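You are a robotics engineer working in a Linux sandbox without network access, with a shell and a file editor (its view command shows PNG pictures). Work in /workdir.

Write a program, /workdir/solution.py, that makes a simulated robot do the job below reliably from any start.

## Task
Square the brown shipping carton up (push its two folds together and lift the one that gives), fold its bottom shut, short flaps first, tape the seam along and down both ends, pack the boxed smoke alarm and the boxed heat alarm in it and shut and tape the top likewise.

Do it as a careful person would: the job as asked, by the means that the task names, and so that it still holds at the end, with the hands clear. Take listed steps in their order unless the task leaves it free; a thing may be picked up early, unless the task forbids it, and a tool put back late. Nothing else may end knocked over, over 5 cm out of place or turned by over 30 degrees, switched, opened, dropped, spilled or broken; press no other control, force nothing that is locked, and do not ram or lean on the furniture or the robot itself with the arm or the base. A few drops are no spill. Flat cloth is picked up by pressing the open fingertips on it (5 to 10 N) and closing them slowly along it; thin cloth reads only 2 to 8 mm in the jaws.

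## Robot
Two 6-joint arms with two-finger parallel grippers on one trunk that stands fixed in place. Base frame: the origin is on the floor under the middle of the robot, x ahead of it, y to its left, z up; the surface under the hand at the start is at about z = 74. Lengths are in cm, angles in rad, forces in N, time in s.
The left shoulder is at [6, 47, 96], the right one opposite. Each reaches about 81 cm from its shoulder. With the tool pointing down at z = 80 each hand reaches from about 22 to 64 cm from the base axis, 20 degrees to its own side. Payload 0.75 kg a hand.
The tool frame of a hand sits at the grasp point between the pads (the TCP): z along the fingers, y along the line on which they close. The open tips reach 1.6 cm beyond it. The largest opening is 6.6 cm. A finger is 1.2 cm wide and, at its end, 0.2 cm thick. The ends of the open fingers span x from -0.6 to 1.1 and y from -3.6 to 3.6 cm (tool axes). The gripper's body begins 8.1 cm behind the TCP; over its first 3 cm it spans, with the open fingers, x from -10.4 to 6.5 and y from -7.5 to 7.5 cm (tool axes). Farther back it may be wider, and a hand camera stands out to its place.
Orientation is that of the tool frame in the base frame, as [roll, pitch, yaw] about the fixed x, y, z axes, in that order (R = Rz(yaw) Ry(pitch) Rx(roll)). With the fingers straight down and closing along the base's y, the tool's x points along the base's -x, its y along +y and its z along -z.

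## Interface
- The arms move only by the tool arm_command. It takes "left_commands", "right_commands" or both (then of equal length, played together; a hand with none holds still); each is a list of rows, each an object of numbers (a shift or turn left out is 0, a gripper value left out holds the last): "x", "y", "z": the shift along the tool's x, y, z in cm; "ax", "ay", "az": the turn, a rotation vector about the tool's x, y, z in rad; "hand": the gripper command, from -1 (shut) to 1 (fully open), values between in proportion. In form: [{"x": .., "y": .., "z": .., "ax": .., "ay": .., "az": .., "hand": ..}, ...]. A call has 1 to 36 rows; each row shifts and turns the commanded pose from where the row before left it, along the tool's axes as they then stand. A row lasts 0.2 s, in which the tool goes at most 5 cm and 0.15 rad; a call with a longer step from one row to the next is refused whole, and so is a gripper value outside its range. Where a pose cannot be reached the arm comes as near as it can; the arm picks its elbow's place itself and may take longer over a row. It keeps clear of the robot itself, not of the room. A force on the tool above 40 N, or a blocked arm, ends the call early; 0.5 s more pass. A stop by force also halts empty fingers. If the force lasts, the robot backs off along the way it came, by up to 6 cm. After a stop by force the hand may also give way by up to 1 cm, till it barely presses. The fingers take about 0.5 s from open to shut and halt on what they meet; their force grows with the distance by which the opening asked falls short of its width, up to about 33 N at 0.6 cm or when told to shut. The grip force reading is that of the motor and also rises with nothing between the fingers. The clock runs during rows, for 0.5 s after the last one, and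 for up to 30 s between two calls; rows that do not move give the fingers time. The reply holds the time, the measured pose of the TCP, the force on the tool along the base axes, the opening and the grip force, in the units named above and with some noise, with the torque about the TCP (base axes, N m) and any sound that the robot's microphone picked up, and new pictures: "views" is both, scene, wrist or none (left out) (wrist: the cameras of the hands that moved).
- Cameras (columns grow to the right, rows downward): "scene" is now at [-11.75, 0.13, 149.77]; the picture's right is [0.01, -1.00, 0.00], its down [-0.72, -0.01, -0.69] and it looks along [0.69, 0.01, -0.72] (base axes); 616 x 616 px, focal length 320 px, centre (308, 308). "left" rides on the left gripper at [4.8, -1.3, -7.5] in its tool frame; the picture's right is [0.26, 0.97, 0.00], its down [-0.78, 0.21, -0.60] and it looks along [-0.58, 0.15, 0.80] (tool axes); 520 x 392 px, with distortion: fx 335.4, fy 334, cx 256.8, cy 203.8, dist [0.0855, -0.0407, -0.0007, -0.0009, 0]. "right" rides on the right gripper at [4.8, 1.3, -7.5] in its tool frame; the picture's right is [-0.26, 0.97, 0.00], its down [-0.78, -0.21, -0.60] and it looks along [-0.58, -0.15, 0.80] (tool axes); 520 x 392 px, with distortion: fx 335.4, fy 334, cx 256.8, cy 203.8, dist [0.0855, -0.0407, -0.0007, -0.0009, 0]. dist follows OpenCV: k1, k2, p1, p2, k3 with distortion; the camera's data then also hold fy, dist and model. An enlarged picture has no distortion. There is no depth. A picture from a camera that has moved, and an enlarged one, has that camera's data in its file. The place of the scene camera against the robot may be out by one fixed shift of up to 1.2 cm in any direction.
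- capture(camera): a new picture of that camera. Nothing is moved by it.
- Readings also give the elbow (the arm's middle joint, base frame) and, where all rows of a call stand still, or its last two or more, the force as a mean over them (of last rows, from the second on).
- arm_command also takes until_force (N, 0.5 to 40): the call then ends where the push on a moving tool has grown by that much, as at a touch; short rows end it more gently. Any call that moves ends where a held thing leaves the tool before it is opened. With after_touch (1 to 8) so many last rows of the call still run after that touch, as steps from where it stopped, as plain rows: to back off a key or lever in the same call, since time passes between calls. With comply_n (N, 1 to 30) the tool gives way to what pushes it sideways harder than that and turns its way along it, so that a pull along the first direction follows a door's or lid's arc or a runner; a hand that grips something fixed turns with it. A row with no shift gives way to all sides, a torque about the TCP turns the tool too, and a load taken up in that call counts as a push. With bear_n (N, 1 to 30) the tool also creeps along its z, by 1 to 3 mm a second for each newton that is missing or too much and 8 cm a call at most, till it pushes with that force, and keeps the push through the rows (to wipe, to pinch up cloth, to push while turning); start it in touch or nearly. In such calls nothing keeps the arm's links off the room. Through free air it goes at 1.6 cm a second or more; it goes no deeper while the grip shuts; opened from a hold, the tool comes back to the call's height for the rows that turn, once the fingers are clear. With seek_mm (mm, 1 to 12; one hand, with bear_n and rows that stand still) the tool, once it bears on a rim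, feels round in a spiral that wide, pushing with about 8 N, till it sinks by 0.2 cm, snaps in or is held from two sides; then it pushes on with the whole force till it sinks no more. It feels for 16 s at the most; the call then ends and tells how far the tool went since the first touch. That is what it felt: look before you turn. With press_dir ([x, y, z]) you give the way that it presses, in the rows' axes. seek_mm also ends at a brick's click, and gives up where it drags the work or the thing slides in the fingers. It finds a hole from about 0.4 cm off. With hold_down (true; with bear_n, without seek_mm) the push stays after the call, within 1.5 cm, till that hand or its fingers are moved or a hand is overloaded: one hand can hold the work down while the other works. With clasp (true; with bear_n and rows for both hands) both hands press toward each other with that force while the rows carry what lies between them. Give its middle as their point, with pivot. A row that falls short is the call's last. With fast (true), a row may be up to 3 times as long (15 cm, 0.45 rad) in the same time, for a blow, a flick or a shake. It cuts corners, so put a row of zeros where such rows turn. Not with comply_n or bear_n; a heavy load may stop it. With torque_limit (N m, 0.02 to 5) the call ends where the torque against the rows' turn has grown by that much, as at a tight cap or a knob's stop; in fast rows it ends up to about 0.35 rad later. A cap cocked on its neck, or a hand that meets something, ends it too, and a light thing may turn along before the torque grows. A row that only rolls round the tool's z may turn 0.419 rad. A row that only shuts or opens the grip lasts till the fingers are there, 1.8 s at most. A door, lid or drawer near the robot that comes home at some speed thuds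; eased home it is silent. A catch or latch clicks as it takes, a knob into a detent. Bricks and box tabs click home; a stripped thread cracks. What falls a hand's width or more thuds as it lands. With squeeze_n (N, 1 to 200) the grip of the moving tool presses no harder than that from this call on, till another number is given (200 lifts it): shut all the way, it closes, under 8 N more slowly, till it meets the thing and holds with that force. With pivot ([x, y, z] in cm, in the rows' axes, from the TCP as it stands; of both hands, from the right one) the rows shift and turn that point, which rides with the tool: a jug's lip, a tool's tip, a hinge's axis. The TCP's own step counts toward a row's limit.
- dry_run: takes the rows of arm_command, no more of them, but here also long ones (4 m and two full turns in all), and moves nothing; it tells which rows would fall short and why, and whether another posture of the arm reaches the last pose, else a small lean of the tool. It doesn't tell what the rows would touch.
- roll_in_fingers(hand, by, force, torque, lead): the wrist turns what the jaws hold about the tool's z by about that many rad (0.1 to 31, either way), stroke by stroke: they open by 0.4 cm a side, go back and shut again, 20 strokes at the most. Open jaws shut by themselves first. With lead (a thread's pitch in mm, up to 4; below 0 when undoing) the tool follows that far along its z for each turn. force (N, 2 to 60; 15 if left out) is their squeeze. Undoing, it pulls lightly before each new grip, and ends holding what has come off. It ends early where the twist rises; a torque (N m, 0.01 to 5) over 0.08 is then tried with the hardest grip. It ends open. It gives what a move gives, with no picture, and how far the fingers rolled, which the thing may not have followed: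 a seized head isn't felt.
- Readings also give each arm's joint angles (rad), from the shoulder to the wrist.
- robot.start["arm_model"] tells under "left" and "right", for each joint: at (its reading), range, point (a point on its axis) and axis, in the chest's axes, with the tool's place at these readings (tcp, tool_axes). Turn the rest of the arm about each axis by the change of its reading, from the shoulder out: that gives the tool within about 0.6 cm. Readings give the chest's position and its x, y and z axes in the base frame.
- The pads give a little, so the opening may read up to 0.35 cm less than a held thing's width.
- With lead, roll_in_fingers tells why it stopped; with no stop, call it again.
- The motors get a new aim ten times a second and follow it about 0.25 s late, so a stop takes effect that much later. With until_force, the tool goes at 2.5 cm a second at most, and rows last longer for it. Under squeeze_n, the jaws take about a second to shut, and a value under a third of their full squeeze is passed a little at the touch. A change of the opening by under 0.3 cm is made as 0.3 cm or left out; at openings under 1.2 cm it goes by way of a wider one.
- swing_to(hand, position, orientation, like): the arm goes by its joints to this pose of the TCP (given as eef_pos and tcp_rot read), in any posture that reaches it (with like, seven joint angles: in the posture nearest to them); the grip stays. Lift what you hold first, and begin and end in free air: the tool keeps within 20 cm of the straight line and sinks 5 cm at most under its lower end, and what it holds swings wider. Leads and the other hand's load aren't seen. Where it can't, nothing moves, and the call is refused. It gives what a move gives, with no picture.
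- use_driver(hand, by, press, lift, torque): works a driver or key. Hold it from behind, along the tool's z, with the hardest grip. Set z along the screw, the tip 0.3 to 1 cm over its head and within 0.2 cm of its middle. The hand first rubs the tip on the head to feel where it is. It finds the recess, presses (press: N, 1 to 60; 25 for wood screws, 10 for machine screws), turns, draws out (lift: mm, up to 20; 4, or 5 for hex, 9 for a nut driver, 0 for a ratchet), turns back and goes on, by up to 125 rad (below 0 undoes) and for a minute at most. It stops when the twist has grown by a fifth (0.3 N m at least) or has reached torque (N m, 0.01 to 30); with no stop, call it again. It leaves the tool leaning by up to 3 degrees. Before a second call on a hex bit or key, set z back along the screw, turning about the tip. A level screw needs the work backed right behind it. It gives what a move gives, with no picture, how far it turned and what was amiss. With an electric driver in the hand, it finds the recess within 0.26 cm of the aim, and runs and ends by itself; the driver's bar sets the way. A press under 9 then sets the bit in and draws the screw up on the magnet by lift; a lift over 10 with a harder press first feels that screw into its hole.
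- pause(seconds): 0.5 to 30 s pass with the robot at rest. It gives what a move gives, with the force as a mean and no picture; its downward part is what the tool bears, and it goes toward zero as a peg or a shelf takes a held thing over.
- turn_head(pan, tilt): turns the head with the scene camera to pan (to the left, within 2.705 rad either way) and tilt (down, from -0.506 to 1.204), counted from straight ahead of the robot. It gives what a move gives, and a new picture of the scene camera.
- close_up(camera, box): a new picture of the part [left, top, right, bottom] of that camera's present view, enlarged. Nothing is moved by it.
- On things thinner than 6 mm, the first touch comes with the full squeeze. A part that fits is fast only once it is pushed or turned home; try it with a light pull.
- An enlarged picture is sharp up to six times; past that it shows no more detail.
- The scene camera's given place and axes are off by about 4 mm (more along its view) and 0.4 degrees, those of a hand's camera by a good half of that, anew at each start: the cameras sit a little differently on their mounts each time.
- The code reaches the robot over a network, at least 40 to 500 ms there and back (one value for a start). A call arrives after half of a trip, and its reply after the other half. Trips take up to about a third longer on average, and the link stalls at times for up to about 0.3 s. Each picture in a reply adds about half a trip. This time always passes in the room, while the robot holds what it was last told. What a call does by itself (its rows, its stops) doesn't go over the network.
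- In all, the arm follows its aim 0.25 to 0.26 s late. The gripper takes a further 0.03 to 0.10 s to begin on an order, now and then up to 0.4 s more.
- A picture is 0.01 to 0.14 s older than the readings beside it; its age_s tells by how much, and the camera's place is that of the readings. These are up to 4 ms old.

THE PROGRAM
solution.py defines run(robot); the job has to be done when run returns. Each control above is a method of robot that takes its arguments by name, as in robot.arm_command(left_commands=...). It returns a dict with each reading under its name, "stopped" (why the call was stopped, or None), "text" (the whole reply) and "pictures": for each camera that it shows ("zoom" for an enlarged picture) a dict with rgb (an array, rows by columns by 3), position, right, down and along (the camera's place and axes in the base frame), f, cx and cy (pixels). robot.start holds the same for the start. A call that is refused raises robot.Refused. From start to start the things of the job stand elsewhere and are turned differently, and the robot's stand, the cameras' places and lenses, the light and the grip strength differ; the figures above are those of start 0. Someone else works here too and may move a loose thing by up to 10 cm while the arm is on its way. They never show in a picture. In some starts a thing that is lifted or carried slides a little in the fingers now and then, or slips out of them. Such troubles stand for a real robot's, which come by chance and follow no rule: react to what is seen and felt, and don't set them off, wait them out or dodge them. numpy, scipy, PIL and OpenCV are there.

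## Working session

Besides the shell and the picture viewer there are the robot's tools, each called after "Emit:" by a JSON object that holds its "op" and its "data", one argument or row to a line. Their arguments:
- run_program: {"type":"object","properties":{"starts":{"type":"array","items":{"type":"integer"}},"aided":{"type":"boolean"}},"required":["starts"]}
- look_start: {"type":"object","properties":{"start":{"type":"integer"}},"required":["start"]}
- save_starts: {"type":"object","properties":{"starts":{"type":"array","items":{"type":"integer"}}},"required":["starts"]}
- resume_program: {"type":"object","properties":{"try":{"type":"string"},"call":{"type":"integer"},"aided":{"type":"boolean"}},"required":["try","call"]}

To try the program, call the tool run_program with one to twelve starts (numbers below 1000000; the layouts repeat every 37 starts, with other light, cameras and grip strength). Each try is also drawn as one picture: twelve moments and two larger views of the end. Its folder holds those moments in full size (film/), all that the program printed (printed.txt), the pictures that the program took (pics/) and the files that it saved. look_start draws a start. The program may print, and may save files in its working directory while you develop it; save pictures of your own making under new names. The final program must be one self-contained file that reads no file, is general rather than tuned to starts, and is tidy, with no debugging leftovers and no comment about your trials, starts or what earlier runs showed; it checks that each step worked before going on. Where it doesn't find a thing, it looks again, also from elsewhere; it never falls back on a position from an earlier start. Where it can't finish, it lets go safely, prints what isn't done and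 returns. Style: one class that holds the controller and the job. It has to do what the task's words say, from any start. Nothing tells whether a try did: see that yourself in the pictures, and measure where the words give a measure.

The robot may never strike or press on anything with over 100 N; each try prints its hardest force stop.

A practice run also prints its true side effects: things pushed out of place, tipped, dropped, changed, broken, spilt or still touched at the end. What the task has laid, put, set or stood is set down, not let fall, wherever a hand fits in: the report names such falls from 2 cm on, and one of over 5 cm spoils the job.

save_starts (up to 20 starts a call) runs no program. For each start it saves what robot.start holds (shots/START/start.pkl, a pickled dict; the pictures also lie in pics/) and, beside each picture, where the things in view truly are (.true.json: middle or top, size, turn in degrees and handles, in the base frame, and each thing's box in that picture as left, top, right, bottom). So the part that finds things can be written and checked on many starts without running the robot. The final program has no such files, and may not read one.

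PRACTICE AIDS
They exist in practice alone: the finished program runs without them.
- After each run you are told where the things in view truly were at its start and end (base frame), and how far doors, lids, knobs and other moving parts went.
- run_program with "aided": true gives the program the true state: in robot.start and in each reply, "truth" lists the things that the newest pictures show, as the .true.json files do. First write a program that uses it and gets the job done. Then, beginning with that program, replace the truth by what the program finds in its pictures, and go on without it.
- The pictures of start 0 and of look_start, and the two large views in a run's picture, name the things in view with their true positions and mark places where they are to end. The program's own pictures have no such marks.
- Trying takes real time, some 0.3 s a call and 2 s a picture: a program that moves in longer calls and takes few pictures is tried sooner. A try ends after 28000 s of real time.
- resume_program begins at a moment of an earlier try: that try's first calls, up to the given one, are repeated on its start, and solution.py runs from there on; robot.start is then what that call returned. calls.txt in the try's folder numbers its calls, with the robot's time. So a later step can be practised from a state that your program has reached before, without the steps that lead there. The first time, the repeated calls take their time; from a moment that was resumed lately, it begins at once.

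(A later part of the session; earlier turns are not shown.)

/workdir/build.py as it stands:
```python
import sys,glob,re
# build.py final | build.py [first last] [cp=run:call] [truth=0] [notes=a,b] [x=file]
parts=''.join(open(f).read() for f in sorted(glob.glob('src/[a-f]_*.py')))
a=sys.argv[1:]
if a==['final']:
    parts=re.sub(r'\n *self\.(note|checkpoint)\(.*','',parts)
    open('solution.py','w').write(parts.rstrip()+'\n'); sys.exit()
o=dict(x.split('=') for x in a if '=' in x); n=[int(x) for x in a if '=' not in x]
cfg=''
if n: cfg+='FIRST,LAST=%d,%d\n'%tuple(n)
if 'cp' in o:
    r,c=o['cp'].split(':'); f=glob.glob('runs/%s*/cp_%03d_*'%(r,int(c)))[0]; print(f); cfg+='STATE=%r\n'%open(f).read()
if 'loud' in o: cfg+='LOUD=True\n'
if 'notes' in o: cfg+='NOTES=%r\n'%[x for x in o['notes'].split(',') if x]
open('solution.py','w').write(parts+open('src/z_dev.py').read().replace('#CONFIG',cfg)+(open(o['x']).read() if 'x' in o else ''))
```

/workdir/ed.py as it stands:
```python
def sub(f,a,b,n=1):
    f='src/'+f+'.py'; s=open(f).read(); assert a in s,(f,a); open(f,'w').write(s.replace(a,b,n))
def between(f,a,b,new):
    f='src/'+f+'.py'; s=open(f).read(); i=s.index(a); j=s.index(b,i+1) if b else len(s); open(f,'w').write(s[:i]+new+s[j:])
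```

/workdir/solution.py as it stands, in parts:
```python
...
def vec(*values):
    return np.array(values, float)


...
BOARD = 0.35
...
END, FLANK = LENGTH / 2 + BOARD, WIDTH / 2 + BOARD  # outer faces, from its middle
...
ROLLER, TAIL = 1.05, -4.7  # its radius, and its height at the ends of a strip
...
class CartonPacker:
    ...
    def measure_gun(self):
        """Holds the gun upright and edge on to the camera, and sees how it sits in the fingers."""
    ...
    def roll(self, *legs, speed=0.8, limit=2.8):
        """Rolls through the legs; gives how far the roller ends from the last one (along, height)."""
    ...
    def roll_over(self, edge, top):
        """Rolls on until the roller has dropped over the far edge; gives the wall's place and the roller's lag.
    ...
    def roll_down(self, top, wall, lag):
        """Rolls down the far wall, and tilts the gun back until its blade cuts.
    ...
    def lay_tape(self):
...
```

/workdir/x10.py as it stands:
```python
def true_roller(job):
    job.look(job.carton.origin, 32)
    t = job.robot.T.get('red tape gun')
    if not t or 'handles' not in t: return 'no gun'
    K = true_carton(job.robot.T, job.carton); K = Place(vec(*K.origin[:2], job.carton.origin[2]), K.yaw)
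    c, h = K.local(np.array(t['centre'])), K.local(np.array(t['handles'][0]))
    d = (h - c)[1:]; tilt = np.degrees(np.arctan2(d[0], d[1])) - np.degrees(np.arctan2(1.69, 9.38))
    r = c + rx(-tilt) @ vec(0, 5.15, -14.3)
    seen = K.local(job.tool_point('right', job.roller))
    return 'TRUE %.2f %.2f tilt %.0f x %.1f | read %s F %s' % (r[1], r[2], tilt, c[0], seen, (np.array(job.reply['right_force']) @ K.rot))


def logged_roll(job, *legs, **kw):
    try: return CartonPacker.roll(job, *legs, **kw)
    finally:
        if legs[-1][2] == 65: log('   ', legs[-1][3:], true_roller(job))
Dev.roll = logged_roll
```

```bash
cd /workdir && cat > /tmp/p.py <<'E'
import sys; sys.path.insert(0,'/workdir')
from ed import sub
sub('e_job','''        """Rolls on until the roller has dropped over the far edge; gives the wall's place and the roller's lag.

        The tape's pull and the friction of the joints hold it up by that much more than usual.
        """''','''        """Rolls on until the roller has dropped over the far edge; gives the wall's place and the roller's lag.

        The tape's pull and the friction of the joints hold it up by that much more than usual.
        """''')
sub('e_job',"return edge + beyond + ahead - 0.75, above + 1.5","return edge + beyond + ahead - 0.75, max(above + 1.5, -0.3)")
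sub('e_job','''    def roll_down(self, top, wall, lag):
        """Rolls down the far wall, and tilts the gun back until its blade cuts.
''','''    def roll_down(self, wall, brink):
        """Rolls down the far wall from the height of its brink, and tilts the gun back until its blade cuts.
''')
sub('e_job',"press, first = (-8, 0), top - 3.25 - 1.7 * lag","press, first = (-8, 0), brink - 1.7")
sub('e_job',"for low in top - ROLLER - 1.5 * BOARD + TAIL - 0.8 * lag - vec(0, 0.8, 1.6):","for low in brink + TAIL - vec(0, 0.8, 1.6):")
sub('e_job','''    def lay_tape(self):
        self.measure_gun()''','''    def lay_tape(self):
        """Lays one strip. The gun droops in the pads as it tilts, and does so further once the roller hangs free."""
        self.measure_gun()''')
sub('e_job','''        top += self.roll((middle + 5, top, 17, (1, -8)), (middle + 9, top, 35, (1, -8)))[1]
        self.roll_down(top, *self.roll_over(middle + END, top))''','''        droop = self.roll((middle + 5, top, 17, (1, -8)), (middle + 9, top, 35, (1, -8)))[1]
        wall, lag = self.roll_over(middle + END, top + droop)
        self.roll_down(wall, top - ROLLER - 1.5 * BOARD + 2.2 * droop - 1.9 * lag)''')
E
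python3 /tmp/p.py && python3 build.py notes=x x=x10.py && python3 -c "import ast;ast.parse(open('solution.py').read())"
```

```text
(no output)
```

Emit:
{"op": "run_program", "data": {
  "starts": [37,111,90,39,68,110,58,50,51,62,105,113],
  "aided": true
}}

```text
start 37: the program ran to its end; ended at 935 s after 476 calls; force stops 0; side effects: none; picture: runs/146_start37/film.png
truly, at the start (base frame, cm): boxed smoke alarm middle [31.4, 16.4, 79.2], turned 143.0 degrees; brown shipping carton inside top [33.3, -10.5, 82.8], turned -90.0 degrees; boxed heat alarm middle [49.1, 19.3, 79.2], turned 123.0 degrees; brown shipping carton left bottom flap middle [28.8, -7.0, 74.9], turned to 0.0 degrees (shut 90.0, open 0.0); brown shipping carton front bottom flap middle [28.4, -10.5, 74.2], turned to 0.0 degrees (shut 90.0, open 0.0); brown shipping carton left wall middle [39.0, -7.0, 74.9], turned to 2.0 degrees (shut 90.0, open 0.0); brown shipping carton back bottom flap middle [28.4, -27.5, 75.2], turned to 0.0 degrees (shut 90.0, open 0.0); brown shipping carton back wall middle [39.0, -27.5, 75.2], turned to 178.0 degrees (shut 90.0, open 0.0); brown shipping carton left top flap middle [49.2, -7.0, 74.9], turned to 0.0 degrees (shut 90.0, open 0.0); brown shipping carton front top flap middle [49.6, -10.5, 74.2], turned to 0.0 degrees (shut 90.0, open 0.0); brown shipping carton back top flap middle [49.6, -27.5, 75.2], turned to 0.0 degrees (shut 90.0, open 0.0)
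truly, at the end (base frame, cm): brown shipping carton middle [43.6, -7.9, 80.5], turned -41.0 degrees; brown shipping carton back top flap middle [35.1, -17.8, 86.8], turned to 90.0 degrees (shut 90.0, open 0.0); brown shipping carton right top flap middle [43.9, -19.6, 86.4], turned to 89.7 degrees (shut 90.0, open 0.0); brown shipping carton back wall middle [32.3, -21.0, 80.5], turned to 90.1 degrees (shut 90.0, open 0.0); brown shipping carton front top flap middle [40.8, -11.2, 86.8], turned to 89.8 degrees (shut 90.0, open 0.0); brown shipping carton left top flap middle [32.0, -9.3, 86.4], turned to 89.7 degrees (shut 90.0, open 0.0); brown shipping carton right wall middle [47.1, -22.5, 80.5], turned to 89.9 degrees (shut 90.0, open 0.0); red tape gun middle [43.4, -54.4, 76.9], turned 0.0 degrees
truly, parts that move: brown shipping carton left bottom flap turns from 90 (shut) to 0 (open) degrees: 0 at the start, 0 to 99.6 on the way, 89.7 at the end; brown shipping carton front bottom flap turns from 90 (shut) to 0 (open) degrees: 0 at the start, -3.9 to 90.3 on the way, 90 at the end; brown shipping carton left wall turns from 90 (shut) to 0 (open) degrees: 2 at the start, 2 to 134.6 on the way, 89.9 at the end; brown shipping carton back bottom flap turns from 90 (shut) to 0 (open) degrees: 0 at the start, -7.7 to 90.2 on the way, 90 at the end; brown shipping carton back wall turns from 90 (shut) to 0 (open) degrees: 178 at the start, 45.4 to 178 on the way, 90.1 at the end; brown shipping carton left top flap turns from 90 (shut) to 0 (open) degrees: 0 at the start, 0 to 97.7 on the way, 89.7 at the end; brown shipping carton front top flap turns from 90 (shut) to 0 (open) degrees: 0 at the start, -11.1 to 90 on the way, 89.8 at the end; brown shipping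 carton back top flap turns from 90 (shut) to 0 (open) degrees: 0 at the start, -8.4 to 90.2 on the way, 90 at the end
476 end  | (38.0 -14.4 80.5|49) wall - B - - - 90 T 90 90 90 90

start 111: the program ran to its end; ended at 928 s after 476 calls; force stops 0; side effects: none; picture: runs/146_start111/film.png
truly, at the start (base frame, cm): brown shipping carton middle [39.0, -10.5, 74.2], turned -90.0 degrees; boxed smoke alarm middle [31.4, 16.4, 79.2], turned 143.0 degrees; brown shipping carton inside top [33.3, -10.5, 82.8], turned -90.0 degrees; boxed heat alarm middle [49.1, 19.3, 79.2], turned 123.0 degrees; brown shipping carton left bottom flap middle [28.8, -7.0, 74.9], turned to 0.0 degrees (shut 90.0, open 0.0); brown shipping carton front bottom flap middle [28.4, -10.5, 74.2], turned to 0.0 degrees (shut 90.0, open 0.0); brown shipping carton left wall middle [39.0, -7.0, 74.9], turned to 2.0 degrees (shut 90.0, open 0.0); brown shipping carton back bottom flap middle [28.4, -27.5, 75.2], turned to 0.0 degrees (shut 90.0, open 0.0); brown shipping carton back wall middle [39.0, -27.5, 75.2], turned to 178.0 degrees (shut 90.0, open 0.0); brown shipping carton left top flap middle [49.2, -7.0, 74.9], turned to 0.0 degrees (shut 90.0, open 0.0); brown shipping carton front top flap middle [49.6, -10.5, 74.2], turned to 0.0 degrees (shut 90.0, open 0.0); brown shipping carton back top flap middle [49.6, -27.5, 75.2], turned to 0.0 degrees (shut 90.0, open 0.0)
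truly, at the end (base frame, cm): brown shipping carton middle [44.0, -7.8, 80.5], turned -41.0 degrees; boxed smoke alarm middle [42.2, -18.2, 79.9], turned 133.0 degrees; boxed heat alarm middle [34.1, -10.7, 79.9], turned 136.0 degrees; brown shipping carton back top flap middle [35.5, -17.7, 86.8], turned to 90.0 degrees (shut 90.0, open 0.0); brown shipping carton right top flap middle [44.3, -19.5, 86.4], turned to 89.7 degrees (shut 90.0, open 0.0); brown shipping carton back wall middle [32.7, -20.9, 80.5], turned to 90.1 degrees (shut 90.0, open 0.0); brown shipping carton front top flap middle [41.2, -11.0, 86.8], turned to 89.5 degrees (shut 90.0, open 0.0); brown shipping carton left top flap middle [32.4, -9.2, 86.4], turned to 89.7 degrees (shut 90.0, open 0.0); brown shipping carton right wall middle [47.6, -22.3, 80.5], turned to 89.9 degrees (shut 90.0, open 0.0); red tape gun middle [43.4, -54.1, 76.9], turned 0.0 degrees
truly, parts that move: brown shipping carton left bottom flap turns from 90 (shut) to 0 (open) degrees: 0 at the start, 0 to 97.8 on the way, 89.7 at the end; brown shipping carton front bottom flap turns from 90 (shut) to 0 (open) degrees: 0 at the start, -4.2 to 90.3 on the way, 90 at the end; brown shipping carton left wall turns from 90 (shut) to 0 (open) degrees: 2 at the start, 2 to 135 on the way, 89.9 at the end; brown shipping carton back bottom flap turns from 90 (shut) to 0 (open) degrees: 0 at the start, -7.5 to 90.1 on the way, 90 at the end; brown shipping carton back wall turns from 90 (shut) to 0 (open) degrees: 178 at the start, 45 to 178 on the way, 90.1 at the end; brown shipping carton left top flap turns from 90 (shut) to 0 (open) degrees: 0 at the start, -0.3 to 95.9 on the way, 89.7 at the end; brown shipping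 carton front top flap turns from 90 (shut) to 0 (open) degrees: 0 at the start, -10.9 to 89.5 on the way, 89.5 at the end; brown shipping carton back top flap turns from 90 (shut) to 0 (open) degrees: 0 at the start, -7.7 to 90.3 on the way, 90 at the end
476 end  | (38.4 -14.3 80.5|49) wall - B - - - 90 T 90 90 90 90

start 90: the program ran to its end; ended at 880 s after 466 calls; force stops 0; side effects: none; picture: runs/146_start90/film.png
truly, at the start (base frame, cm): brown shipping carton middle [31.1, -21.2, 74.2], turned -83.0 degrees; boxed smoke alarm middle [31.4, 2.4, 79.2], turned -2.0 degrees; brown shipping carton inside top [25.5, -22.0, 82.8], turned -83.0 degrees; boxed heat alarm middle [49.2, 7.4, 79.2], turned -175.0 degrees; brown shipping carton left wall middle [30.7, -17.7, 74.9], turned to 2.0 degrees (shut 90.0, open 0.0); brown shipping carton left top flap middle [40.8, -16.4, 74.9], turned to 0.0 degrees (shut 90.0, open 0.0); brown shipping carton left bottom flap middle [20.5, -19.1, 74.9], turned to 0.0 degrees (shut 90.0, open 0.0); brown shipping carton back wall middle [33.3, -38.1, 75.2], turned to 178.0 degrees (shut 90.0, open 0.0); brown shipping carton front top flap middle [41.7, -19.8, 74.2], turned to 0.0 degrees (shut 90.0, open 0.0); brown shipping carton back top flap middle [43.9, -36.7, 75.2], turned to 0.0 degrees (shut 90.0, open 0.0); brown shipping carton back bottom flap middle [22.8, -39.4, 75.2], turned to 0.0 degrees (shut 90.0, open 0.0)
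truly, at the end (base frame, cm): brown shipping carton middle [43.3, -7.5, 80.5], turned -42.0 degrees; boxed smoke alarm middle [41.6, -17.5, 79.9], turned -45.0 degrees; brown shipping carton inside top [37.4, -13.9, 74.8], turned -42.0 degrees; boxed heat alarm middle [33.6, -10.1, 79.9], turned -46.0 degrees; brown shipping carton back top flap middle [34.6, -17.3, 86.8], turned to 90.2 degrees (shut 90.0, open 0.0); brown shipping carton right top flap middle [43.3, -19.3, 86.4], turned to 90.0 degrees (shut 90.0, open 0.0); brown shipping carton back wall middle [31.7, -20.5, 80.5], turned to 90.7 degrees (shut 90.0, open 0.0); brown shipping carton right wall middle [46.5, -22.2, 80.5], turned to 89.3 degrees (shut 90.0, open 0.0); brown shipping carton front top flap middle [40.4, -10.7, 86.8], turned to 90.3 degrees (shut 90.0, open 0.0); brown shipping carton left top flap middle [31.7, -8.6, 86.4], turned to 90.0 degrees (shut 90.0, open 0.0); red tape gun middle [37.9, -63.8, 76.9], turned 2.0 degrees
truly, parts that move: brown shipping carton left wall turns from 90 (shut) to 0 (open) degrees: 2 at the start, 2 to 135 on the way, 89.3 at the end; brown shipping carton left top flap turns from 90 (shut) to 0 (open) degrees: 0 at the start, 0 to 97.9 on the way, 90 at the end; brown shipping carton left bottom flap turns from 90 (shut) to 0 (open) degrees: 0 at the start, 0 to 103.5 on the way, 89.8 at the end; brown shipping carton back wall turns from 90 (shut) to 0 (open) degrees: 178 at the start, 45 to 178 on the way, 90.7 at the end; brown shipping carton front top flap turns from 90 (shut) to 0 (open) degrees: 0 at the start, -9.7 to 90.3 on the way, 90.3 at the end; brown shipping carton back top flap turns from 90 (shut) to 0 (open) degrees: 0 at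 the start, -6.6 to 90.3 on the way, 90.2 at the end; brown shipping carton back bottom flap turns from 90 (shut) to 0 (open) degrees: 0 at the start, -5 to 90.3 on the way, 90 at the end; brown shipping carton front bottom flap turns from 90 (shut) to 0 (open) degrees: 0 at the start, -4 to 90.3 on the way, 90 at the end
466 end  | (37.5 -14.0 80.5|48) wall - B - - - 90 T 90 90 90 90

start 39: the program ran to its end; ended at 891 s after 477 calls; force stops 0; side effects: none; picture: runs/146_start39/film.png
truly, at the start (base frame, cm): boxed smoke alarm middle [37.1, 12.1, 79.2], turned 104.0 degrees; brown shipping carton inside top [35.3, -12.4, 82.8], turned -94.0 degrees; boxed heat alarm middle [48.4, 7.0, 79.2], turned 112.0 degrees; brown shipping carton front bottom flap middle [30.4, -12.1, 74.2], turned to 0.0 degrees (shut 90.0, open 0.0); brown shipping carton left bottom flap middle [31.0, -8.6, 74.9], turned to 0.0 degrees (shut 90.0, open 0.0); brown shipping carton back bottom flap middle [29.1, -29.0, 75.2], turned to 0.0 degrees (shut 90.0, open 0.0); brown shipping carton left wall middle [41.2, -9.4, 74.9], turned to 2.0 degrees (shut 90.0, open 0.0); brown shipping carton back wall middle [39.7, -29.8, 75.2], turned to 178.0 degrees (shut 90.0, open 0.0); brown shipping carton left top flap middle [51.5, -10.1, 74.9], turned to 0.0 degrees (shut 90.0, open 0.0); brown shipping carton front top flap middle [51.6, -13.6, 74.2], turned to 0.0 degrees (shut 90.0, open 0.0); brown shipping carton back top flap middle [50.3, -30.6, 75.2], turned to 0.0 degrees (shut 90.0, open 0.0)
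truly, at the end (base frame, cm): brown shipping carton middle [42.8, -8.1, 80.5], turned -41.0 degrees; brown shipping carton back top flap middle [34.3, -18.0, 86.8], turned to 90.2 degrees (shut 90.0, open 0.0); brown shipping carton right top flap middle [43.1, -19.9, 86.4], turned to 90.0 degrees (shut 90.0, open 0.0); brown shipping carton back wall middle [31.5, -21.3, 80.5], turned to 90.3 degrees (shut 90.0, open 0.0); brown shipping carton front top flap middle [40.0, -11.4, 86.8], turned to 90.3 degrees (shut 90.0, open 0.0); brown shipping carton right wall middle [46.4, -22.7, 80.5], turned to 89.7 degrees (shut 90.0, open 0.0); brown shipping carton left top flap middle [31.2, -9.6, 86.4], turned to 90.0 degrees (shut 90.0, open 0.0)
truly, parts that move: brown shipping carton front bottom flap turns from 90 (shut) to 0 (open) degrees: 0 at the start, -2.5 to 90.3 on the way, 90 at the end; brown shipping carton left bottom flap turns from 90 (shut) to 0 (open) degrees: 0 at the start, 0 to 102.9 on the way, 89.7 at the end; brown shipping carton back bottom flap turns from 90 (shut) to 0 (open) degrees: 0 at the start, -8.1 to 90.3 on the way, 90 at the end; brown shipping carton left wall turns from 90 (shut) to 0 (open) degrees: 2 at the start, 2 to 135 on the way, 89.7 at the end; brown shipping carton back wall turns from 90 (shut) to 0 (open) degrees: 178 at the start, 45 to 178 on the way, 90.3 at the end; brown shipping carton left top flap turns from 90 (shut) to 0 (open) degrees: 0 at the start, -0.3 to 97.9 on the way, 90 at the end; brown shipping carton front top flap turns from 90 (shut) to 0 (open) degrees: 0 at the start, -10.6 to 90.3 on the way, 90.3 at the end; brown shipping carton back top flap turns from 90 (shut) to 0 (open) degrees: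 0 at the start, -7 to 90.3 on the way, 90.2 at the end
477 end  | (37.1 -14.7 80.5|49) wall - B - - - 90 T 90 90 90 90

start 68: the program ran to its end; ended at 835 s after 470 calls; force stops 0; side effects: none; picture: runs/146_start68/film.png
truly, at the start (base frame, cm): brown shipping carton middle [39.0, -5.5, 74.2], turned -90.0 degrees; boxed smoke alarm middle [32.1, 23.0, 79.2], turned -50.0 degrees; brown shipping carton inside top [33.3, -5.5, 82.8], turned -90.0 degrees; boxed heat alarm middle [49.2, 20.3, 79.2], turned 155.0 degrees; brown shipping carton front bottom flap middle [28.4, -5.5, 74.2], turned to 0.0 degrees (shut 90.0, open 0.0); brown shipping carton left bottom flap middle [28.8, -2.0, 74.9], turned to 0.0 degrees (shut 90.0, open 0.0); brown shipping carton back bottom flap middle [28.4, -22.5, 75.2], turned to 0.0 degrees (shut 90.0, open 0.0); brown shipping carton left wall middle [39.0, -2.0, 74.9], turned to 2.0 degrees (shut 90.0, open 0.0); brown shipping carton back wall middle [39.0, -22.5, 75.2], turned to 178.0 degrees (shut 90.0, open 0.0); brown shipping carton left top flap middle [49.2, -2.0, 74.9], turned to 0.0 degrees (shut 90.0, open 0.0); brown shipping carton front top flap middle [49.6, -5.5, 74.2], turned to 0.0 degrees (shut 90.0, open 0.0); brown shipping carton back top flap middle [49.6, -22.5, 75.2], turned to 0.0 degrees (shut 90.0, open 0.0)
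truly, at the end (base frame, cm): brown shipping carton middle [44.6, -6.5, 80.5], turned -37.0 degrees; boxed smoke alarm middle [44.1, -16.2, 79.9], turned -31.0 degrees; boxed heat alarm middle [34.6, -9.6, 79.9], turned 147.0 degrees; brown shipping carton back top flap middle [36.9, -17.0, 86.8], turned to 89.9 degrees (shut 90.0, open 0.0); brown shipping carton right top flap middle [45.8, -18.2, 86.4], turned to 89.7 degrees (shut 90.0, open 0.0); brown shipping carton back wall middle [34.3, -20.5, 80.5], turned to 90.2 degrees (shut 90.0, open 0.0); red tape gun middle [43.2, -48.4, 76.9], turned 7.0 degrees; brown shipping carton left top flap middle [33.1, -8.8, 86.4], turned to 89.7 degrees (shut 90.0, open 0.0); brown shipping carton front top flap middle [42.0, -10.0, 86.8], turned to 90.0 degrees (shut 90.0, open 0.0); brown shipping carton right wall middle [49.2, -20.8, 80.5], turned to 89.8 degrees (shut 90.0, open 0.0)
truly, parts that move: brown shipping carton front bottom flap turns from 90 (shut) to 0 (open) degrees: 0 at the start, -3.4 to 90.3 on the way, 90 at the end; brown shipping carton left bottom flap turns from 90 (shut) to 0 (open) degrees: 0 at the start, 0 to 97.1 on the way, 89.7 at the end; brown shipping carton back bottom flap turns from 90 (shut) to 0 (open) degrees: 0 at the start, -1.8 to 90.1 on the way, 90 at the end; brown shipping carton left wall turns from 90 (shut) to 0 (open) degrees: 2 at the start, 2 to 134.6 on the way, 89.8 at the end; brown shipping carton back wall turns from 90 (shut) to 0 (open) degrees: 178 at the start, 45.4 to 178 on the way, 90.2 at the end; brown shipping carton left top flap turns from 90 (shut) to 0 (open) degrees: 0 at the start, 0 to 96.8 on the way, 89.7 at the end; brown shipping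 carton front top flap turns from 90 (shut) to 0 (open) degrees: 0 at the start, -6.2 to 90 on the way, 90 at the end; brown shipping carton back top flap turns from 90 (shut) to 0 (open) degrees: 0 at the start, -7.2 to 90.3 on the way, 89.9 at the end
470 end  | (39.5 -13.5 80.5|53) wall - B - - - 90 T 90 90 90 90

start 110: the program ran to its end; ended at 846 s after 465 calls; force stops 0; side effects: none; picture: runs/146_start110/film.png
truly, at the start (base frame, cm): brown shipping carton middle [41.4, -2.9, 74.2], turned -81.0 degrees; boxed smoke alarm middle [34.7, 19.5, 79.2], turned 150.0 degrees; brown shipping carton inside top [35.7, -3.8, 82.8], turned -81.0 degrees; boxed heat alarm middle [57.3, 16.9, 79.2], turned 160.0 degrees; brown shipping carton left bottom flap middle [30.7, -1.1, 74.9], turned to 0.0 degrees (shut 90.0, open 0.0); brown shipping carton front bottom flap middle [30.9, -4.6, 74.2], turned to 0.0 degrees (shut 90.0, open 0.0); brown shipping carton back bottom flap middle [33.5, -21.4, 75.2], turned to 0.0 degrees (shut 90.0, open 0.0); brown shipping carton left wall middle [40.8, 0.5, 74.9], turned to 2.0 degrees (shut 90.0, open 0.0); brown shipping carton back wall middle [44.0, -19.7, 75.2], turned to 178.0 degrees (shut 90.0, open 0.0); brown shipping carton left top flap middle [50.9, 2.1, 74.9], turned to 0.0 degrees (shut 90.0, open 0.0); brown shipping carton front top flap middle [51.9, -1.3, 74.2], turned to 0.0 degrees (shut 90.0, open 0.0); brown shipping carton back top flap middle [54.5, -18.1, 75.2], turned to 0.0 degrees (shut 90.0, open 0.0)
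truly, at the end (base frame, cm): brown shipping carton middle [43.3, -8.2, 80.5], turned -43.0 degrees; boxed smoke alarm middle [41.6, -18.0, 79.9], turned 139.0 degrees; boxed heat alarm middle [33.1, -10.2, 79.9], turned 140.0 degrees; brown shipping carton back top flap middle [34.5, -17.9, 86.8], turned to 90.1 degrees (shut 90.0, open 0.0); brown shipping carton right top flap middle [43.2, -20.0, 86.4], turned to 90.0 degrees (shut 90.0, open 0.0); brown shipping carton back wall middle [31.6, -21.0, 80.5], turned to 90.5 degrees (shut 90.0, open 0.0); brown shipping carton right wall middle [46.4, -22.9, 80.5], turned to 89.5 degrees (shut 90.0, open 0.0); brown shipping carton front top flap middle [40.4, -11.4, 86.8], turned to 90.3 degrees (shut 90.0, open 0.0); brown shipping carton left top flap middle [31.7, -9.3, 86.4], turned to 90.0 degrees (shut 90.0, open 0.0); red tape gun middle [48.1, -53.5, 76.9], turned 7.0 degrees
truly, parts that move: brown shipping carton left bottom flap turns from 90 (shut) to 0 (open) degrees: 0 at the start, 0 to 103.8 on the way, 89.7 at the end; brown shipping carton front bottom flap turns from 90 (shut) to 0 (open) degrees: 0 at the start, -1.6 to 90.3 on the way, 90 at the end; brown shipping carton back bottom flap turns from 90 (shut) to 0 (open) degrees: 0 at the start, -3.1 to 90.3 on the way, 90 at the end; brown shipping carton left wall turns from 90 (shut) to 0 (open) degrees: 2 at the start, 2 to 135 on the way, 89.5 at the end; brown shipping carton back wall turns from 90 (shut) to 0 (open) degrees: 178 at the start, 45 to 178 on the way, 90.5 at the end; brown shipping carton left top flap turns from 90 (shut) to 0 (open) degrees: 0 at the start, 0 to 97.9 on the way, 90 at the end; brown shipping carton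 front top flap turns from 90 (shut) to 0 (open) degrees: 0 at the start, -6.4 to 90.3 on the way, 90.3 at the end; brown shipping carton back top flap turns from 90 (shut) to 0 (open) degrees: 0 at the start, -5.4 to 90.3 on the way, 90.1 at the end
465 end  | (37.5 -14.6 80.5|47) wall - B - - - 90 T 90 90 90 90

start 58: the program ran to its end; ended at 1160 s after 510 calls; force stops 0; side effects: none; picture: runs/146_start58/film.png
truly, at the start (base frame, cm): brown shipping carton middle [40.0, -6.4, 74.2], turned -78.0 degrees; boxed smoke alarm middle [36.4, 11.9, 79.2], turned 14.0 degrees; brown shipping carton inside top [34.4, -7.6, 82.8], turned -78.0 degrees; boxed heat alarm middle [54.9, 16.4, 79.2], turned 180.0 degrees; brown shipping carton front bottom flap middle [29.6, -8.7, 74.2], turned to 0.0 degrees (shut 90.0, open 0.0); brown shipping carton back bottom flap middle [33.2, -25.3, 75.2], turned to 0.0 degrees (shut 90.0, open 0.0); brown shipping carton left bottom flap middle [29.3, -5.1, 74.9], turned to 0.0 degrees (shut 90.0, open 0.0); brown shipping carton back wall middle [43.6, -23.0, 75.2], turned to 178.0 degrees (shut 90.0, open 0.0); brown shipping carton left wall middle [39.3, -3.0, 74.9], turned to 2.0 degrees (shut 90.0, open 0.0); brown shipping carton front top flap middle [50.4, -4.2, 74.2], turned to 0.0 degrees (shut 90.0, open 0.0); brown shipping carton left top flap middle [49.3, -0.8, 74.9], turned to 0.0 degrees (shut 90.0, open 0.0); brown shipping carton back top flap middle [54.0, -20.8, 75.2], turned to 0.0 degrees (shut 90.0, open 0.0)
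truly, at the end (base frame, cm): brown shipping carton middle [43.8, -7.7, 80.5], turned -44.0 degrees; boxed smoke alarm middle [42.0, -17.5, 79.9], turned -41.0 degrees; boxed heat alarm middle [33.9, -9.3, 79.9], turned -42.0 degrees; brown shipping carton back top flap middle [34.7, -17.2, 86.8], turned to 90.0 degrees (shut 90.0, open 0.0); brown shipping carton right top flap middle [43.4, -19.5, 86.4], turned to 90.0 degrees (shut 90.0, open 0.0); brown shipping carton back wall middle [31.7, -20.3, 80.5], turned to 90.3 degrees (shut 90.0, open 0.0); brown shipping carton right wall middle [46.5, -22.5, 80.5], turned to 89.7 degrees (shut 90.0, open 0.0); brown shipping carton front top flap middle [40.8, -10.8, 86.8], turned to 90.2 degrees (shut 90.0, open 0.0); brown shipping carton left top flap middle [32.1, -8.5, 86.4], turned to 90.0 degrees (shut 90.0, open 0.0)
truly, parts that move: brown shipping carton front bottom flap turns from 90 (shut) to 0 (open) degrees: 0 at the start, -5.3 to 90.3 on the way, 90 at the end; brown shipping carton back bottom flap turns from 90 (shut) to 0 (open) degrees: 0 at the start, -2.9 to 90.3 on the way, 90 at the end; brown shipping carton left bottom flap turns from 90 (shut) to 0 (open) degrees: 0 at the start, 0 to 109.8 on the way, 89.7 at the end; brown shipping carton back wall turns from 90 (shut) to 0 (open) degrees: 178 at the start, 45 to 178 on the way, 90.3 at the end; brown shipping carton left wall turns from 90 (shut) to 0 (open) degrees: 2 at the start, 2 to 135 on the way, 89.7 at the end; brown shipping carton front top flap turns from 90 (shut) to 0 (open) degrees: 0 at the start, -6.2 to 90.3 on the way, 90.2 at the end; brown shipping carton left top flap turns from 90 (shut) to 0 (open) degrees: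 0 at the start, -0.3 to 98 on the way, 90 at the end; brown shipping carton back top flap turns from 90 (shut) to 0 (open) degrees: 0 at the start, -6.9 to 90.3 on the way, 90 at the end
424 retry tape a thing slipped out of the fingers  | (37.7 -14.1 80.5|45) wall 90 B 90 - 90 90 T 90 90 90 90
442 fallen tape gun (46.6 -61.4 74.0|31) 0.32 0.96  
510 end  | (37.8 -14.0 80.5|46) wall - B - - - 90 T 90 90 90 90

start 50: the program ran to its end; ended at 1005 s after 473 calls; force stops 0; side effects: none; picture: runs/146_start50/film.png
truly, at the start (base frame, cm): brown shipping carton middle [40.8, -7.0, 74.2], turned -70.0 degrees; boxed smoke alarm middle [39.9, 18.9, 79.2], turned -73.0 degrees; brown shipping carton inside top [35.4, -8.9, 82.8], turned -70.0 degrees; boxed heat alarm middle [56.2, 23.4, 79.2], turned 139.0 degrees; brown shipping carton left bottom flap middle [29.9, -7.1, 74.9], turned to 0.0 degrees (shut 90.0, open 0.0); brown shipping carton front bottom flap middle [30.7, -10.6, 74.2], turned to 0.0 degrees (shut 90.0, open 0.0); brown shipping carton left wall middle [39.6, -3.7, 74.9], turned to 2.0 degrees (shut 90.0, open 0.0); brown shipping carton back bottom flap middle [36.4, -26.6, 75.2], turned to 0.0 degrees (shut 90.0, open 0.0); brown shipping carton back wall middle [46.5, -23.0, 75.2], turned to 178.0 degrees (shut 90.0, open 0.0); brown shipping carton left top flap middle [49.2, -0.3, 74.9], turned to 0.0 degrees (shut 90.0, open 0.0); brown shipping carton front top flap middle [50.8, -3.5, 74.2], turned to 0.0 degrees (shut 90.0, open 0.0); brown shipping carton back top flap middle [56.5, -19.5, 75.2], turned to 0.0 degrees (shut 90.0, open 0.0); red tape gun middle [42.4, -43.8, 76.9], turned 5.0 degrees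; carton leaflet middle [74.7, -10.7, 87.3], turned -87.0 degrees
truly, at the end (base frame, cm): brown shipping carton middle [43.6, -7.9, 80.5], turned -43.0 degrees; boxed smoke alarm middle [42.1, -17.8, 79.9], turned 139.0 degrees; boxed heat alarm middle [33.7, -10.2, 79.9], turned 140.0 degrees; brown shipping carton back top flap middle [35.0, -17.6, 86.8], turned to 90.1 degrees (shut 90.0, open 0.0); brown shipping carton right top flap middle [43.6, -19.7, 86.4], turned to 90.0 degrees (shut 90.0, open 0.0); brown shipping carton back wall middle [32.0, -20.8, 80.5], turned to 91.0 degrees (shut 90.0, open 0.0); red tape gun middle [42.8, -43.3, 76.9], turned 12.0 degrees; brown shipping carton right wall middle [46.8, -22.6, 80.5], turned to 89.0 degrees (shut 90.0, open 0.0); brown shipping carton front top flap middle [40.7, -11.0, 86.8], turned to 90.3 degrees (shut 90.0, open 0.0); brown shipping carton left top flap middle [32.1, -8.9, 86.4], turned to 90.0 degrees (shut 90.0, open 0.0)
truly, parts that move: brown shipping carton left bottom flap turns from 90 (shut) to 0 (open) degrees: 0 at the start, 0 to 104.9 on the way, 89.7 at the end; brown shipping carton front bottom flap turns from 90 (shut) to 0 (open) degrees: 0 at the start, -2.1 to 90.3 on the way, 90 at the end; brown shipping carton left wall turns from 90 (shut) to 0 (open) degrees: 2 at the start, 2 to 135 on the way, 89 at the end; brown shipping carton back bottom flap turns from 90 (shut) to 0 (open) degrees: 0 at the start, -2.5 to 90.3 on the way, 90 at the end; brown shipping carton back wall turns from 90 (shut) to 0 (open) degrees: 178 at the start, 45 to 178 on the way, 91 at the end; brown shipping carton left top flap turns from 90 (shut) to 0 (open) degrees: 0 at the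 start, 0 to 97.9 on the way, 90 at the end; brown shipping carton front top flap turns from 90 (shut) to 0 (open) degrees: 0 at the start, -6.1 to 90.3 on the way, 90.3 at the end; brown shipping carton back top flap turns from 90 (shut) to 0 (open) degrees: 0 at the start, -6 to 90.3 on the way, 90.1 at the end
473 end  | (37.8 -14.4 80.5|47) wall - B - - - 90 T 90 90 90 90

start 51: the program ran to its end; ended at 918 s after 475 calls; force stops 0; side effects: none; picture: runs/146_start51/film.png
truly, at the start (base frame, cm): boxed smoke alarm middle [47.3, -0.1, 79.2], turned 152.0 degrees; brown shipping carton inside top [41.7, -20.9, 82.8], turned -114.0 degrees; boxed heat alarm middle [54.2, 11.0, 79.2], turned 1.0 degrees; brown shipping carton left bottom flap middle [39.0, -15.9, 74.9], turned to 0.0 degrees (shut 90.0, open 0.0); brown shipping carton front bottom flap middle [37.2, -18.9, 74.2], turned to 0.0 degrees (shut 90.0, open 0.0); brown shipping carton back bottom flap middle [30.3, -34.4, 75.2], turned to 0.0 degrees (shut 90.0, open 0.0); brown shipping carton back wall middle [39.9, -38.8, 75.2], turned to 178.0 degrees (shut 90.0, open 0.0); brown shipping carton left wall middle [48.4, -20.1, 74.9], turned to 2.0 degrees (shut 90.0, open 0.0); brown shipping carton back top flap middle [49.6, -43.1, 75.2], turned to 0.0 degrees (shut 90.0, open 0.0); brown shipping carton front top flap middle [56.6, -27.6, 74.2], turned to 0.0 degrees (shut 90.0, open 0.0); brown shipping carton left top flap middle [57.7, -24.3, 74.9], turned to 0.0 degrees (shut 90.0, open 0.0)
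truly, at the end (base frame, cm): brown shipping carton middle [43.5, -7.6, 80.5], turned -41.0 degrees; boxed smoke alarm middle [41.7, -17.5, 79.9], turned 140.0 degrees; brown shipping carton inside top [37.9, -14.1, 74.8], turned -41.0 degrees; boxed heat alarm middle [32.9, -10.0, 79.9], turned -40.0 degrees; brown shipping carton back top flap middle [35.0, -17.5, 86.8], turned to 90.1 degrees (shut 90.0, open 0.0); brown shipping carton right top flap middle [43.8, -19.3, 86.4], turned to 90.0 degrees (shut 90.0, open 0.0); brown shipping carton back wall middle [32.2, -20.7, 80.5], turned to 90.1 degrees (shut 90.0, open 0.0); brown shipping carton front top flap middle [40.7, -10.9, 86.8], turned to 90.2 degrees (shut 90.0, open 0.0); brown shipping carton right wall middle [47.1, -22.2, 80.5], turned to 89.9 degrees (shut 90.0, open 0.0); brown shipping carton left top flap middle [31.9, -9.0, 86.4], turned to 90.0 degrees (shut 90.0, open 0.0)
truly, parts that move: brown shipping carton left bottom flap turns from 90 (shut) to 0 (open) degrees: 0 at the start, 0 to 99 on the way, 89.7 at the end; brown shipping carton front bottom flap turns from 90 (shut) to 0 (open) degrees: 0 at the start, -4 to 90.3 on the way, 90 at the end; brown shipping carton back bottom flap turns from 90 (shut) to 0 (open) degrees: 0 at the start, -4.2 to 90.3 on the way, 90 at the end; brown shipping carton back wall turns from 90 (shut) to 0 (open) degrees: 178 at the start, 46.9 to 178 on the way, 90.1 at the end; brown shipping carton left wall turns from 90 (shut) to 0 (open) degrees: 2 at the start, 2 to 133.1 on the way, 89.9 at the end; brown shipping carton back top flap turns from 90 (shut) to 0 (open) degrees: 0 at the start, -8.2 to 90.3 on the way, 90.1 at the end;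 brown shipping carton front top flap turns from 90 (shut) to 0 (open) degrees: 0 at the start, -7.9 to 90.3 on the way, 90.2 at the end; brown shipping carton left top flap turns from 90 (shut) to 0 (open) degrees: 0 at the start, 0 to 97.8 on the way, 90 at the end
475 end  | (37.9 -14.1 80.5|49) wall - B - - - 90 T 90 90 90 90

start 62: the program ran to its end; ended at 965 s after 472 calls; force stops 0; side effects: none; picture: runs/146_start62/film.png
truly, at the start (base frame, cm): brown shipping carton middle [34.1, -13.3, 74.2], turned -92.0 degrees; boxed smoke alarm middle [30.5, 14.9, 79.2], turned 122.0 degrees; brown shipping carton inside top [28.4, -13.1, 82.8], turned -92.0 degrees; boxed heat alarm middle [49.0, 9.8, 79.2], turned 39.0 degrees; brown shipping carton left wall middle [34.3, -9.8, 74.9], turned to 2.0 degrees (shut 90.0, open 0.0); brown shipping carton left bottom flap middle [24.0, -9.5, 74.9], turned to 0.0 degrees (shut 90.0, open 0.0); brown shipping carton front bottom flap middle [23.5, -12.9, 74.2], turned to 0.0 degrees (shut 90.0, open 0.0); brown shipping carton back wall middle [33.5, -30.3, 75.2], turned to 178.0 degrees (shut 90.0, open 0.0); brown shipping carton left top flap middle [44.5, -10.2, 74.9], turned to 0.0 degrees (shut 90.0, open 0.0); brown shipping carton back bottom flap middle [22.9, -29.9, 75.2], turned to 0.0 degrees (shut 90.0, open 0.0); brown shipping carton front top flap middle [44.8, -13.7, 74.2], turned to 0.0 degrees (shut 90.0, open 0.0); brown shipping carton back top flap middle [44.2, -30.7, 75.2], turned to 0.0 degrees (shut 90.0, open 0.0)
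truly, at the end (base frame, cm): brown shipping carton middle [43.9, -8.4, 80.5], turned -44.0 degrees; boxed smoke alarm middle [41.6, -18.5, 79.9], turned 135.0 degrees; boxed heat alarm middle [33.6, -10.6, 79.9], turned 136.0 degrees; brown shipping carton back top flap middle [34.8, -17.8, 86.8], turned to 90.1 degrees (shut 90.0, open 0.0); brown shipping carton right top flap middle [43.5, -20.1, 86.4], turned to 89.9 degrees (shut 90.0, open 0.0); brown shipping carton back wall middle [31.8, -20.9, 80.5], turned to 90.1 degrees (shut 90.0, open 0.0); brown shipping carton right wall middle [46.6, -23.1, 80.5], turned to 89.9 degrees (shut 90.0, open 0.0); brown shipping carton front top flap middle [40.9, -11.5, 86.8], turned to 90.1 degrees (shut 90.0, open 0.0); brown shipping carton left top flap middle [32.2, -9.2, 86.4], turned to 89.9 degrees (shut 90.0, open 0.0); red tape gun middle [43.3, -53.5, 76.9], turned 5.0 degrees
truly, parts that move: brown shipping carton left wall turns from 90 (shut) to 0 (open) degrees: 2 at the start, 2 to 134.5 on the way, 89.9 at the end; brown shipping carton left bottom flap turns from 90 (shut) to 0 (open) degrees: 0 at the start, 0 to 102.2 on the way, 89.8 at the end; brown shipping carton front bottom flap turns from 90 (shut) to 0 (open) degrees: 0 at the start, -3 to 90.3 on the way, 90 at the end; brown shipping carton back wall turns from 90 (shut) to 0 (open) degrees: 178 at the start, 45.5 to 178 on the way, 90.1 at the end; brown shipping carton left top flap turns from 90 (shut) to 0 (open) degrees: 0 at the start, 0 to 97.9 on the way, 89.9 at the end; brown shipping carton back bottom flap turns from 90 (shut) to 0 (open) degrees: 0 at the start, -3.7 to 90.3 on the way, 90 at the end; brown shipping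 carton front top flap turns from 90 (shut) to 0 (open) degrees: 0 at the start, -8.6 to 90.2 on the way, 90.1 at the end; brown shipping carton back top flap turns from 90 (shut) to 0 (open) degrees: 0 at the start, -8 to 90.3 on the way, 90.1 at the end
472 end  | (37.9 -14.6 80.5|46) wall - B - - - - T 90 90 90 90

start 105: the program ran to its end; ended at 1016 s after 475 calls; force stops 0; side effects: none; picture: runs/146_start105/film.png
truly, at the start (base frame, cm): brown shipping carton middle [39.0, -5.5, 74.2], turned -90.0 degrees; boxed smoke alarm middle [32.1, 23.0, 79.2], turned -50.0 degrees; brown shipping carton inside top [33.3, -5.5, 82.8], turned -90.0 degrees; boxed heat alarm middle [49.2, 20.3, 79.2], turned 155.0 degrees; brown shipping carton back wall middle [39.0, -22.5, 75.2], turned to 178.0 degrees (shut 90.0, open 0.0); brown shipping carton back bottom flap middle [28.4, -22.5, 75.2], turned to 0.0 degrees (shut 90.0, open 0.0); brown shipping carton front bottom flap middle [28.4, -5.5, 74.2], turned to 0.0 degrees (shut 90.0, open 0.0); brown shipping carton left wall middle [39.0, -2.0, 74.9], turned to 2.0 degrees (shut 90.0, open 0.0); brown shipping carton left bottom flap middle [28.8, -2.0, 74.9], turned to 0.0 degrees (shut 90.0, open 0.0); brown shipping carton back top flap middle [49.6, -22.5, 75.2], turned to 0.0 degrees (shut 90.0, open 0.0); brown shipping carton front top flap middle [49.6, -5.5, 74.2], turned to 0.0 degrees (shut 90.0, open 0.0); brown shipping carton left top flap middle [49.2, -2.0, 74.9], turned to 0.0 degrees (shut 90.0, open 0.0)
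truly, at the end (base frame, cm): brown shipping carton middle [43.9, -7.1, 80.5], turned -37.0 degrees; boxed smoke alarm middle [42.7, -17.1, 79.9], turned -33.0 degrees; boxed heat alarm middle [33.8, -10.3, 79.9], turned 147.0 degrees; brown shipping carton back top flap middle [36.1, -17.6, 86.9], turned to 89.1 degrees (shut 90.0, open 0.0); brown shipping carton right top flap middle [44.9, -18.8, 86.4], turned to 89.7 degrees (shut 90.0, open 0.0); brown shipping carton back wall middle [33.5, -21.0, 80.5], turned to 90.4 degrees (shut 90.0, open 0.0); red tape gun middle [42.8, -48.5, 76.9], turned 7.0 degrees; brown shipping carton left top flap middle [32.4, -9.3, 86.4], turned to 89.7 degrees (shut 90.0, open 0.0); brown shipping carton front top flap middle [41.3, -10.6, 86.9], turned to 89.3 degrees (shut 90.0, open 0.0); brown shipping carton right wall middle [48.4, -21.4, 80.5], turned to 89.6 degrees (shut 90.0, open 0.0)
truly, parts that move: brown shipping carton back wall turns from 90 (shut) to 0 (open) degrees: 178 at the start, 46.2 to 178 on the way, 90.4 at the end; brown shipping carton back bottom flap turns from 90 (shut) to 0 (open) degrees: 0 at the start, -2.1 to 90 on the way, 90 at the end; brown shipping carton front bottom flap turns from 90 (shut) to 0 (open) degrees: 0 at the start, -4 to 90.3 on the way, 89.9 at the end; brown shipping carton left wall turns from 90 (shut) to 0 (open) degrees: 2 at the start, 2 to 133.8 on the way, 89.6 at the end; brown shipping carton left bottom flap turns from 90 (shut) to 0 (open) degrees: 0 at the start, 0 to 99.5 on the way, 89.7 at the end; brown shipping carton back top flap turns from 90 (shut) to 0 (open) degrees: 0 at the start, -7.9 to 90.3 on the way, 89.1 at the end; brown shipping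 carton front top flap turns from 90 (shut) to 0 (open) degrees: 0 at the start, -6.1 to 89.3 on the way, 89.3 at the end; brown shipping carton left top flap turns from 90 (shut) to 0 (open) degrees: 0 at the start, 0 to 97.8 on the way, 89.7 at the end
475 end  | (38.7 -14.1 80.5|53) wall - B - - - 90 T 90 90 89 89

start 113: the program ran to its end; ended at 1046 s after 526 calls; force stops 0; side effects: none; picture: runs/146_start113/film.png
truly, at the start (base frame, cm): brown shipping carton middle [41.0, -12.8, 74.2], turned -94.0 degrees; boxed smoke alarm middle [37.1, 12.1, 79.2], turned 104.0 degrees; brown shipping carton inside top [35.3, -12.4, 82.8], turned -94.0 degrees; boxed heat alarm middle [48.4, 7.0, 79.2], turned 112.0 degrees; brown shipping carton left bottom flap middle [31.0, -8.6, 74.9], turned to 0.0 degrees (shut 90.0, open 0.0); brown shipping carton front bottom flap middle [30.4, -12.1, 74.2], turned to 0.0 degrees (shut 90.0, open 0.0); brown shipping carton left wall middle [41.2, -9.3, 74.9], turned to 2.0 degrees (shut 90.0, open 0.0); brown shipping carton back bottom flap middle [29.1, -29.0, 75.2], turned to 0.0 degrees (shut 90.0, open 0.0); brown shipping carton back wall middle [39.7, -29.8, 75.2], turned to 178.0 degrees (shut 90.0, open 0.0); brown shipping carton left top flap middle [51.5, -10.1, 74.9], turned to 0.0 degrees (shut 90.0, open 0.0); brown shipping carton front top flap middle [51.6, -13.6, 74.2], turned to 0.0 degrees (shut 90.0, open 0.0); brown shipping carton back top flap middle [50.3, -30.6, 75.2], turned to 0.0 degrees (shut 90.0, open 0.0)
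truly, at the end (base frame, cm): brown shipping carton middle [42.8, -8.2, 80.5], turned -42.0 degrees; boxed smoke alarm middle [41.1, -18.3, 79.9], turned 131.0 degrees; brown shipping carton inside top [37.0, -14.6, 74.8], turned -42.0 degrees; boxed heat alarm middle [33.0, -10.8, 79.9], turned 135.0 degrees; brown shipping carton back top flap middle [34.1, -17.9, 86.8], turned to 90.2 degrees (shut 90.0, open 0.0); brown shipping carton right top flap middle [42.8, -20.0, 86.4], turned to 90.0 degrees (shut 90.0, open 0.0); brown shipping carton back wall middle [31.2, -21.1, 80.5], turned to 90.3 degrees (shut 90.0, open 0.0); brown shipping carton right wall middle [46.0, -22.9, 80.5], turned to 89.7 degrees (shut 90.0, open 0.0); brown shipping carton front top flap middle [39.9, -11.4, 86.8], turned to 90.3 degrees (shut 90.0, open 0.0); brown shipping carton left top flap middle [31.2, -9.4, 86.4], turned to 90.0 degrees (shut 90.0, open 0.0)
truly, parts that move: brown shipping carton left bottom flap turns from 90 (shut) to 0 (open) degrees: 0 at the start, 0 to 100.3 on the way, 89.7 at the end; brown shipping carton front bottom flap turns from 90 (shut) to 0 (open) degrees: 0 at the start, -3 to 90.3 on the way, 90 at the end; brown shipping carton left wall turns from 90 (shut) to 0 (open) degrees: 2 at the start, 2 to 135 on the way, 89.7 at the end; brown shipping carton back bottom flap turns from 90 (shut) to 0 (open) degrees: 0 at the start, -8.1 to 90.3 on the way, 90 at the end; brown shipping carton back wall turns from 90 (shut) to 0 (open) degrees: 178 at the start, 45 to 178 on the way, 90.3 at the end; brown shipping carton left top flap turns from 90 (shut) to 0 (open) degrees: 0 at the start, 0 to 97.9 on the way, 90 at the end; brown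 shipping carton front top flap turns from 90 (shut) to 0 (open) degrees: 0 at the start, -10.4 to 90.3 on the way, 90.3 at the end; brown shipping carton back top flap turns from 90 (shut) to 0 (open) degrees: 0 at the start, -7.9 to 90.3 on the way, 90.2 at the end
125 retry square_up the carton did not open  |  [36.4 -1.3 74.9] [ 38.  -21.7  75.2] wall 2 B 0 - 0 0 T 0 - 0 0
526 end  | (37.0 -14.7 80.5|48) wall - B - - - 90 T 90 90 90 90
```

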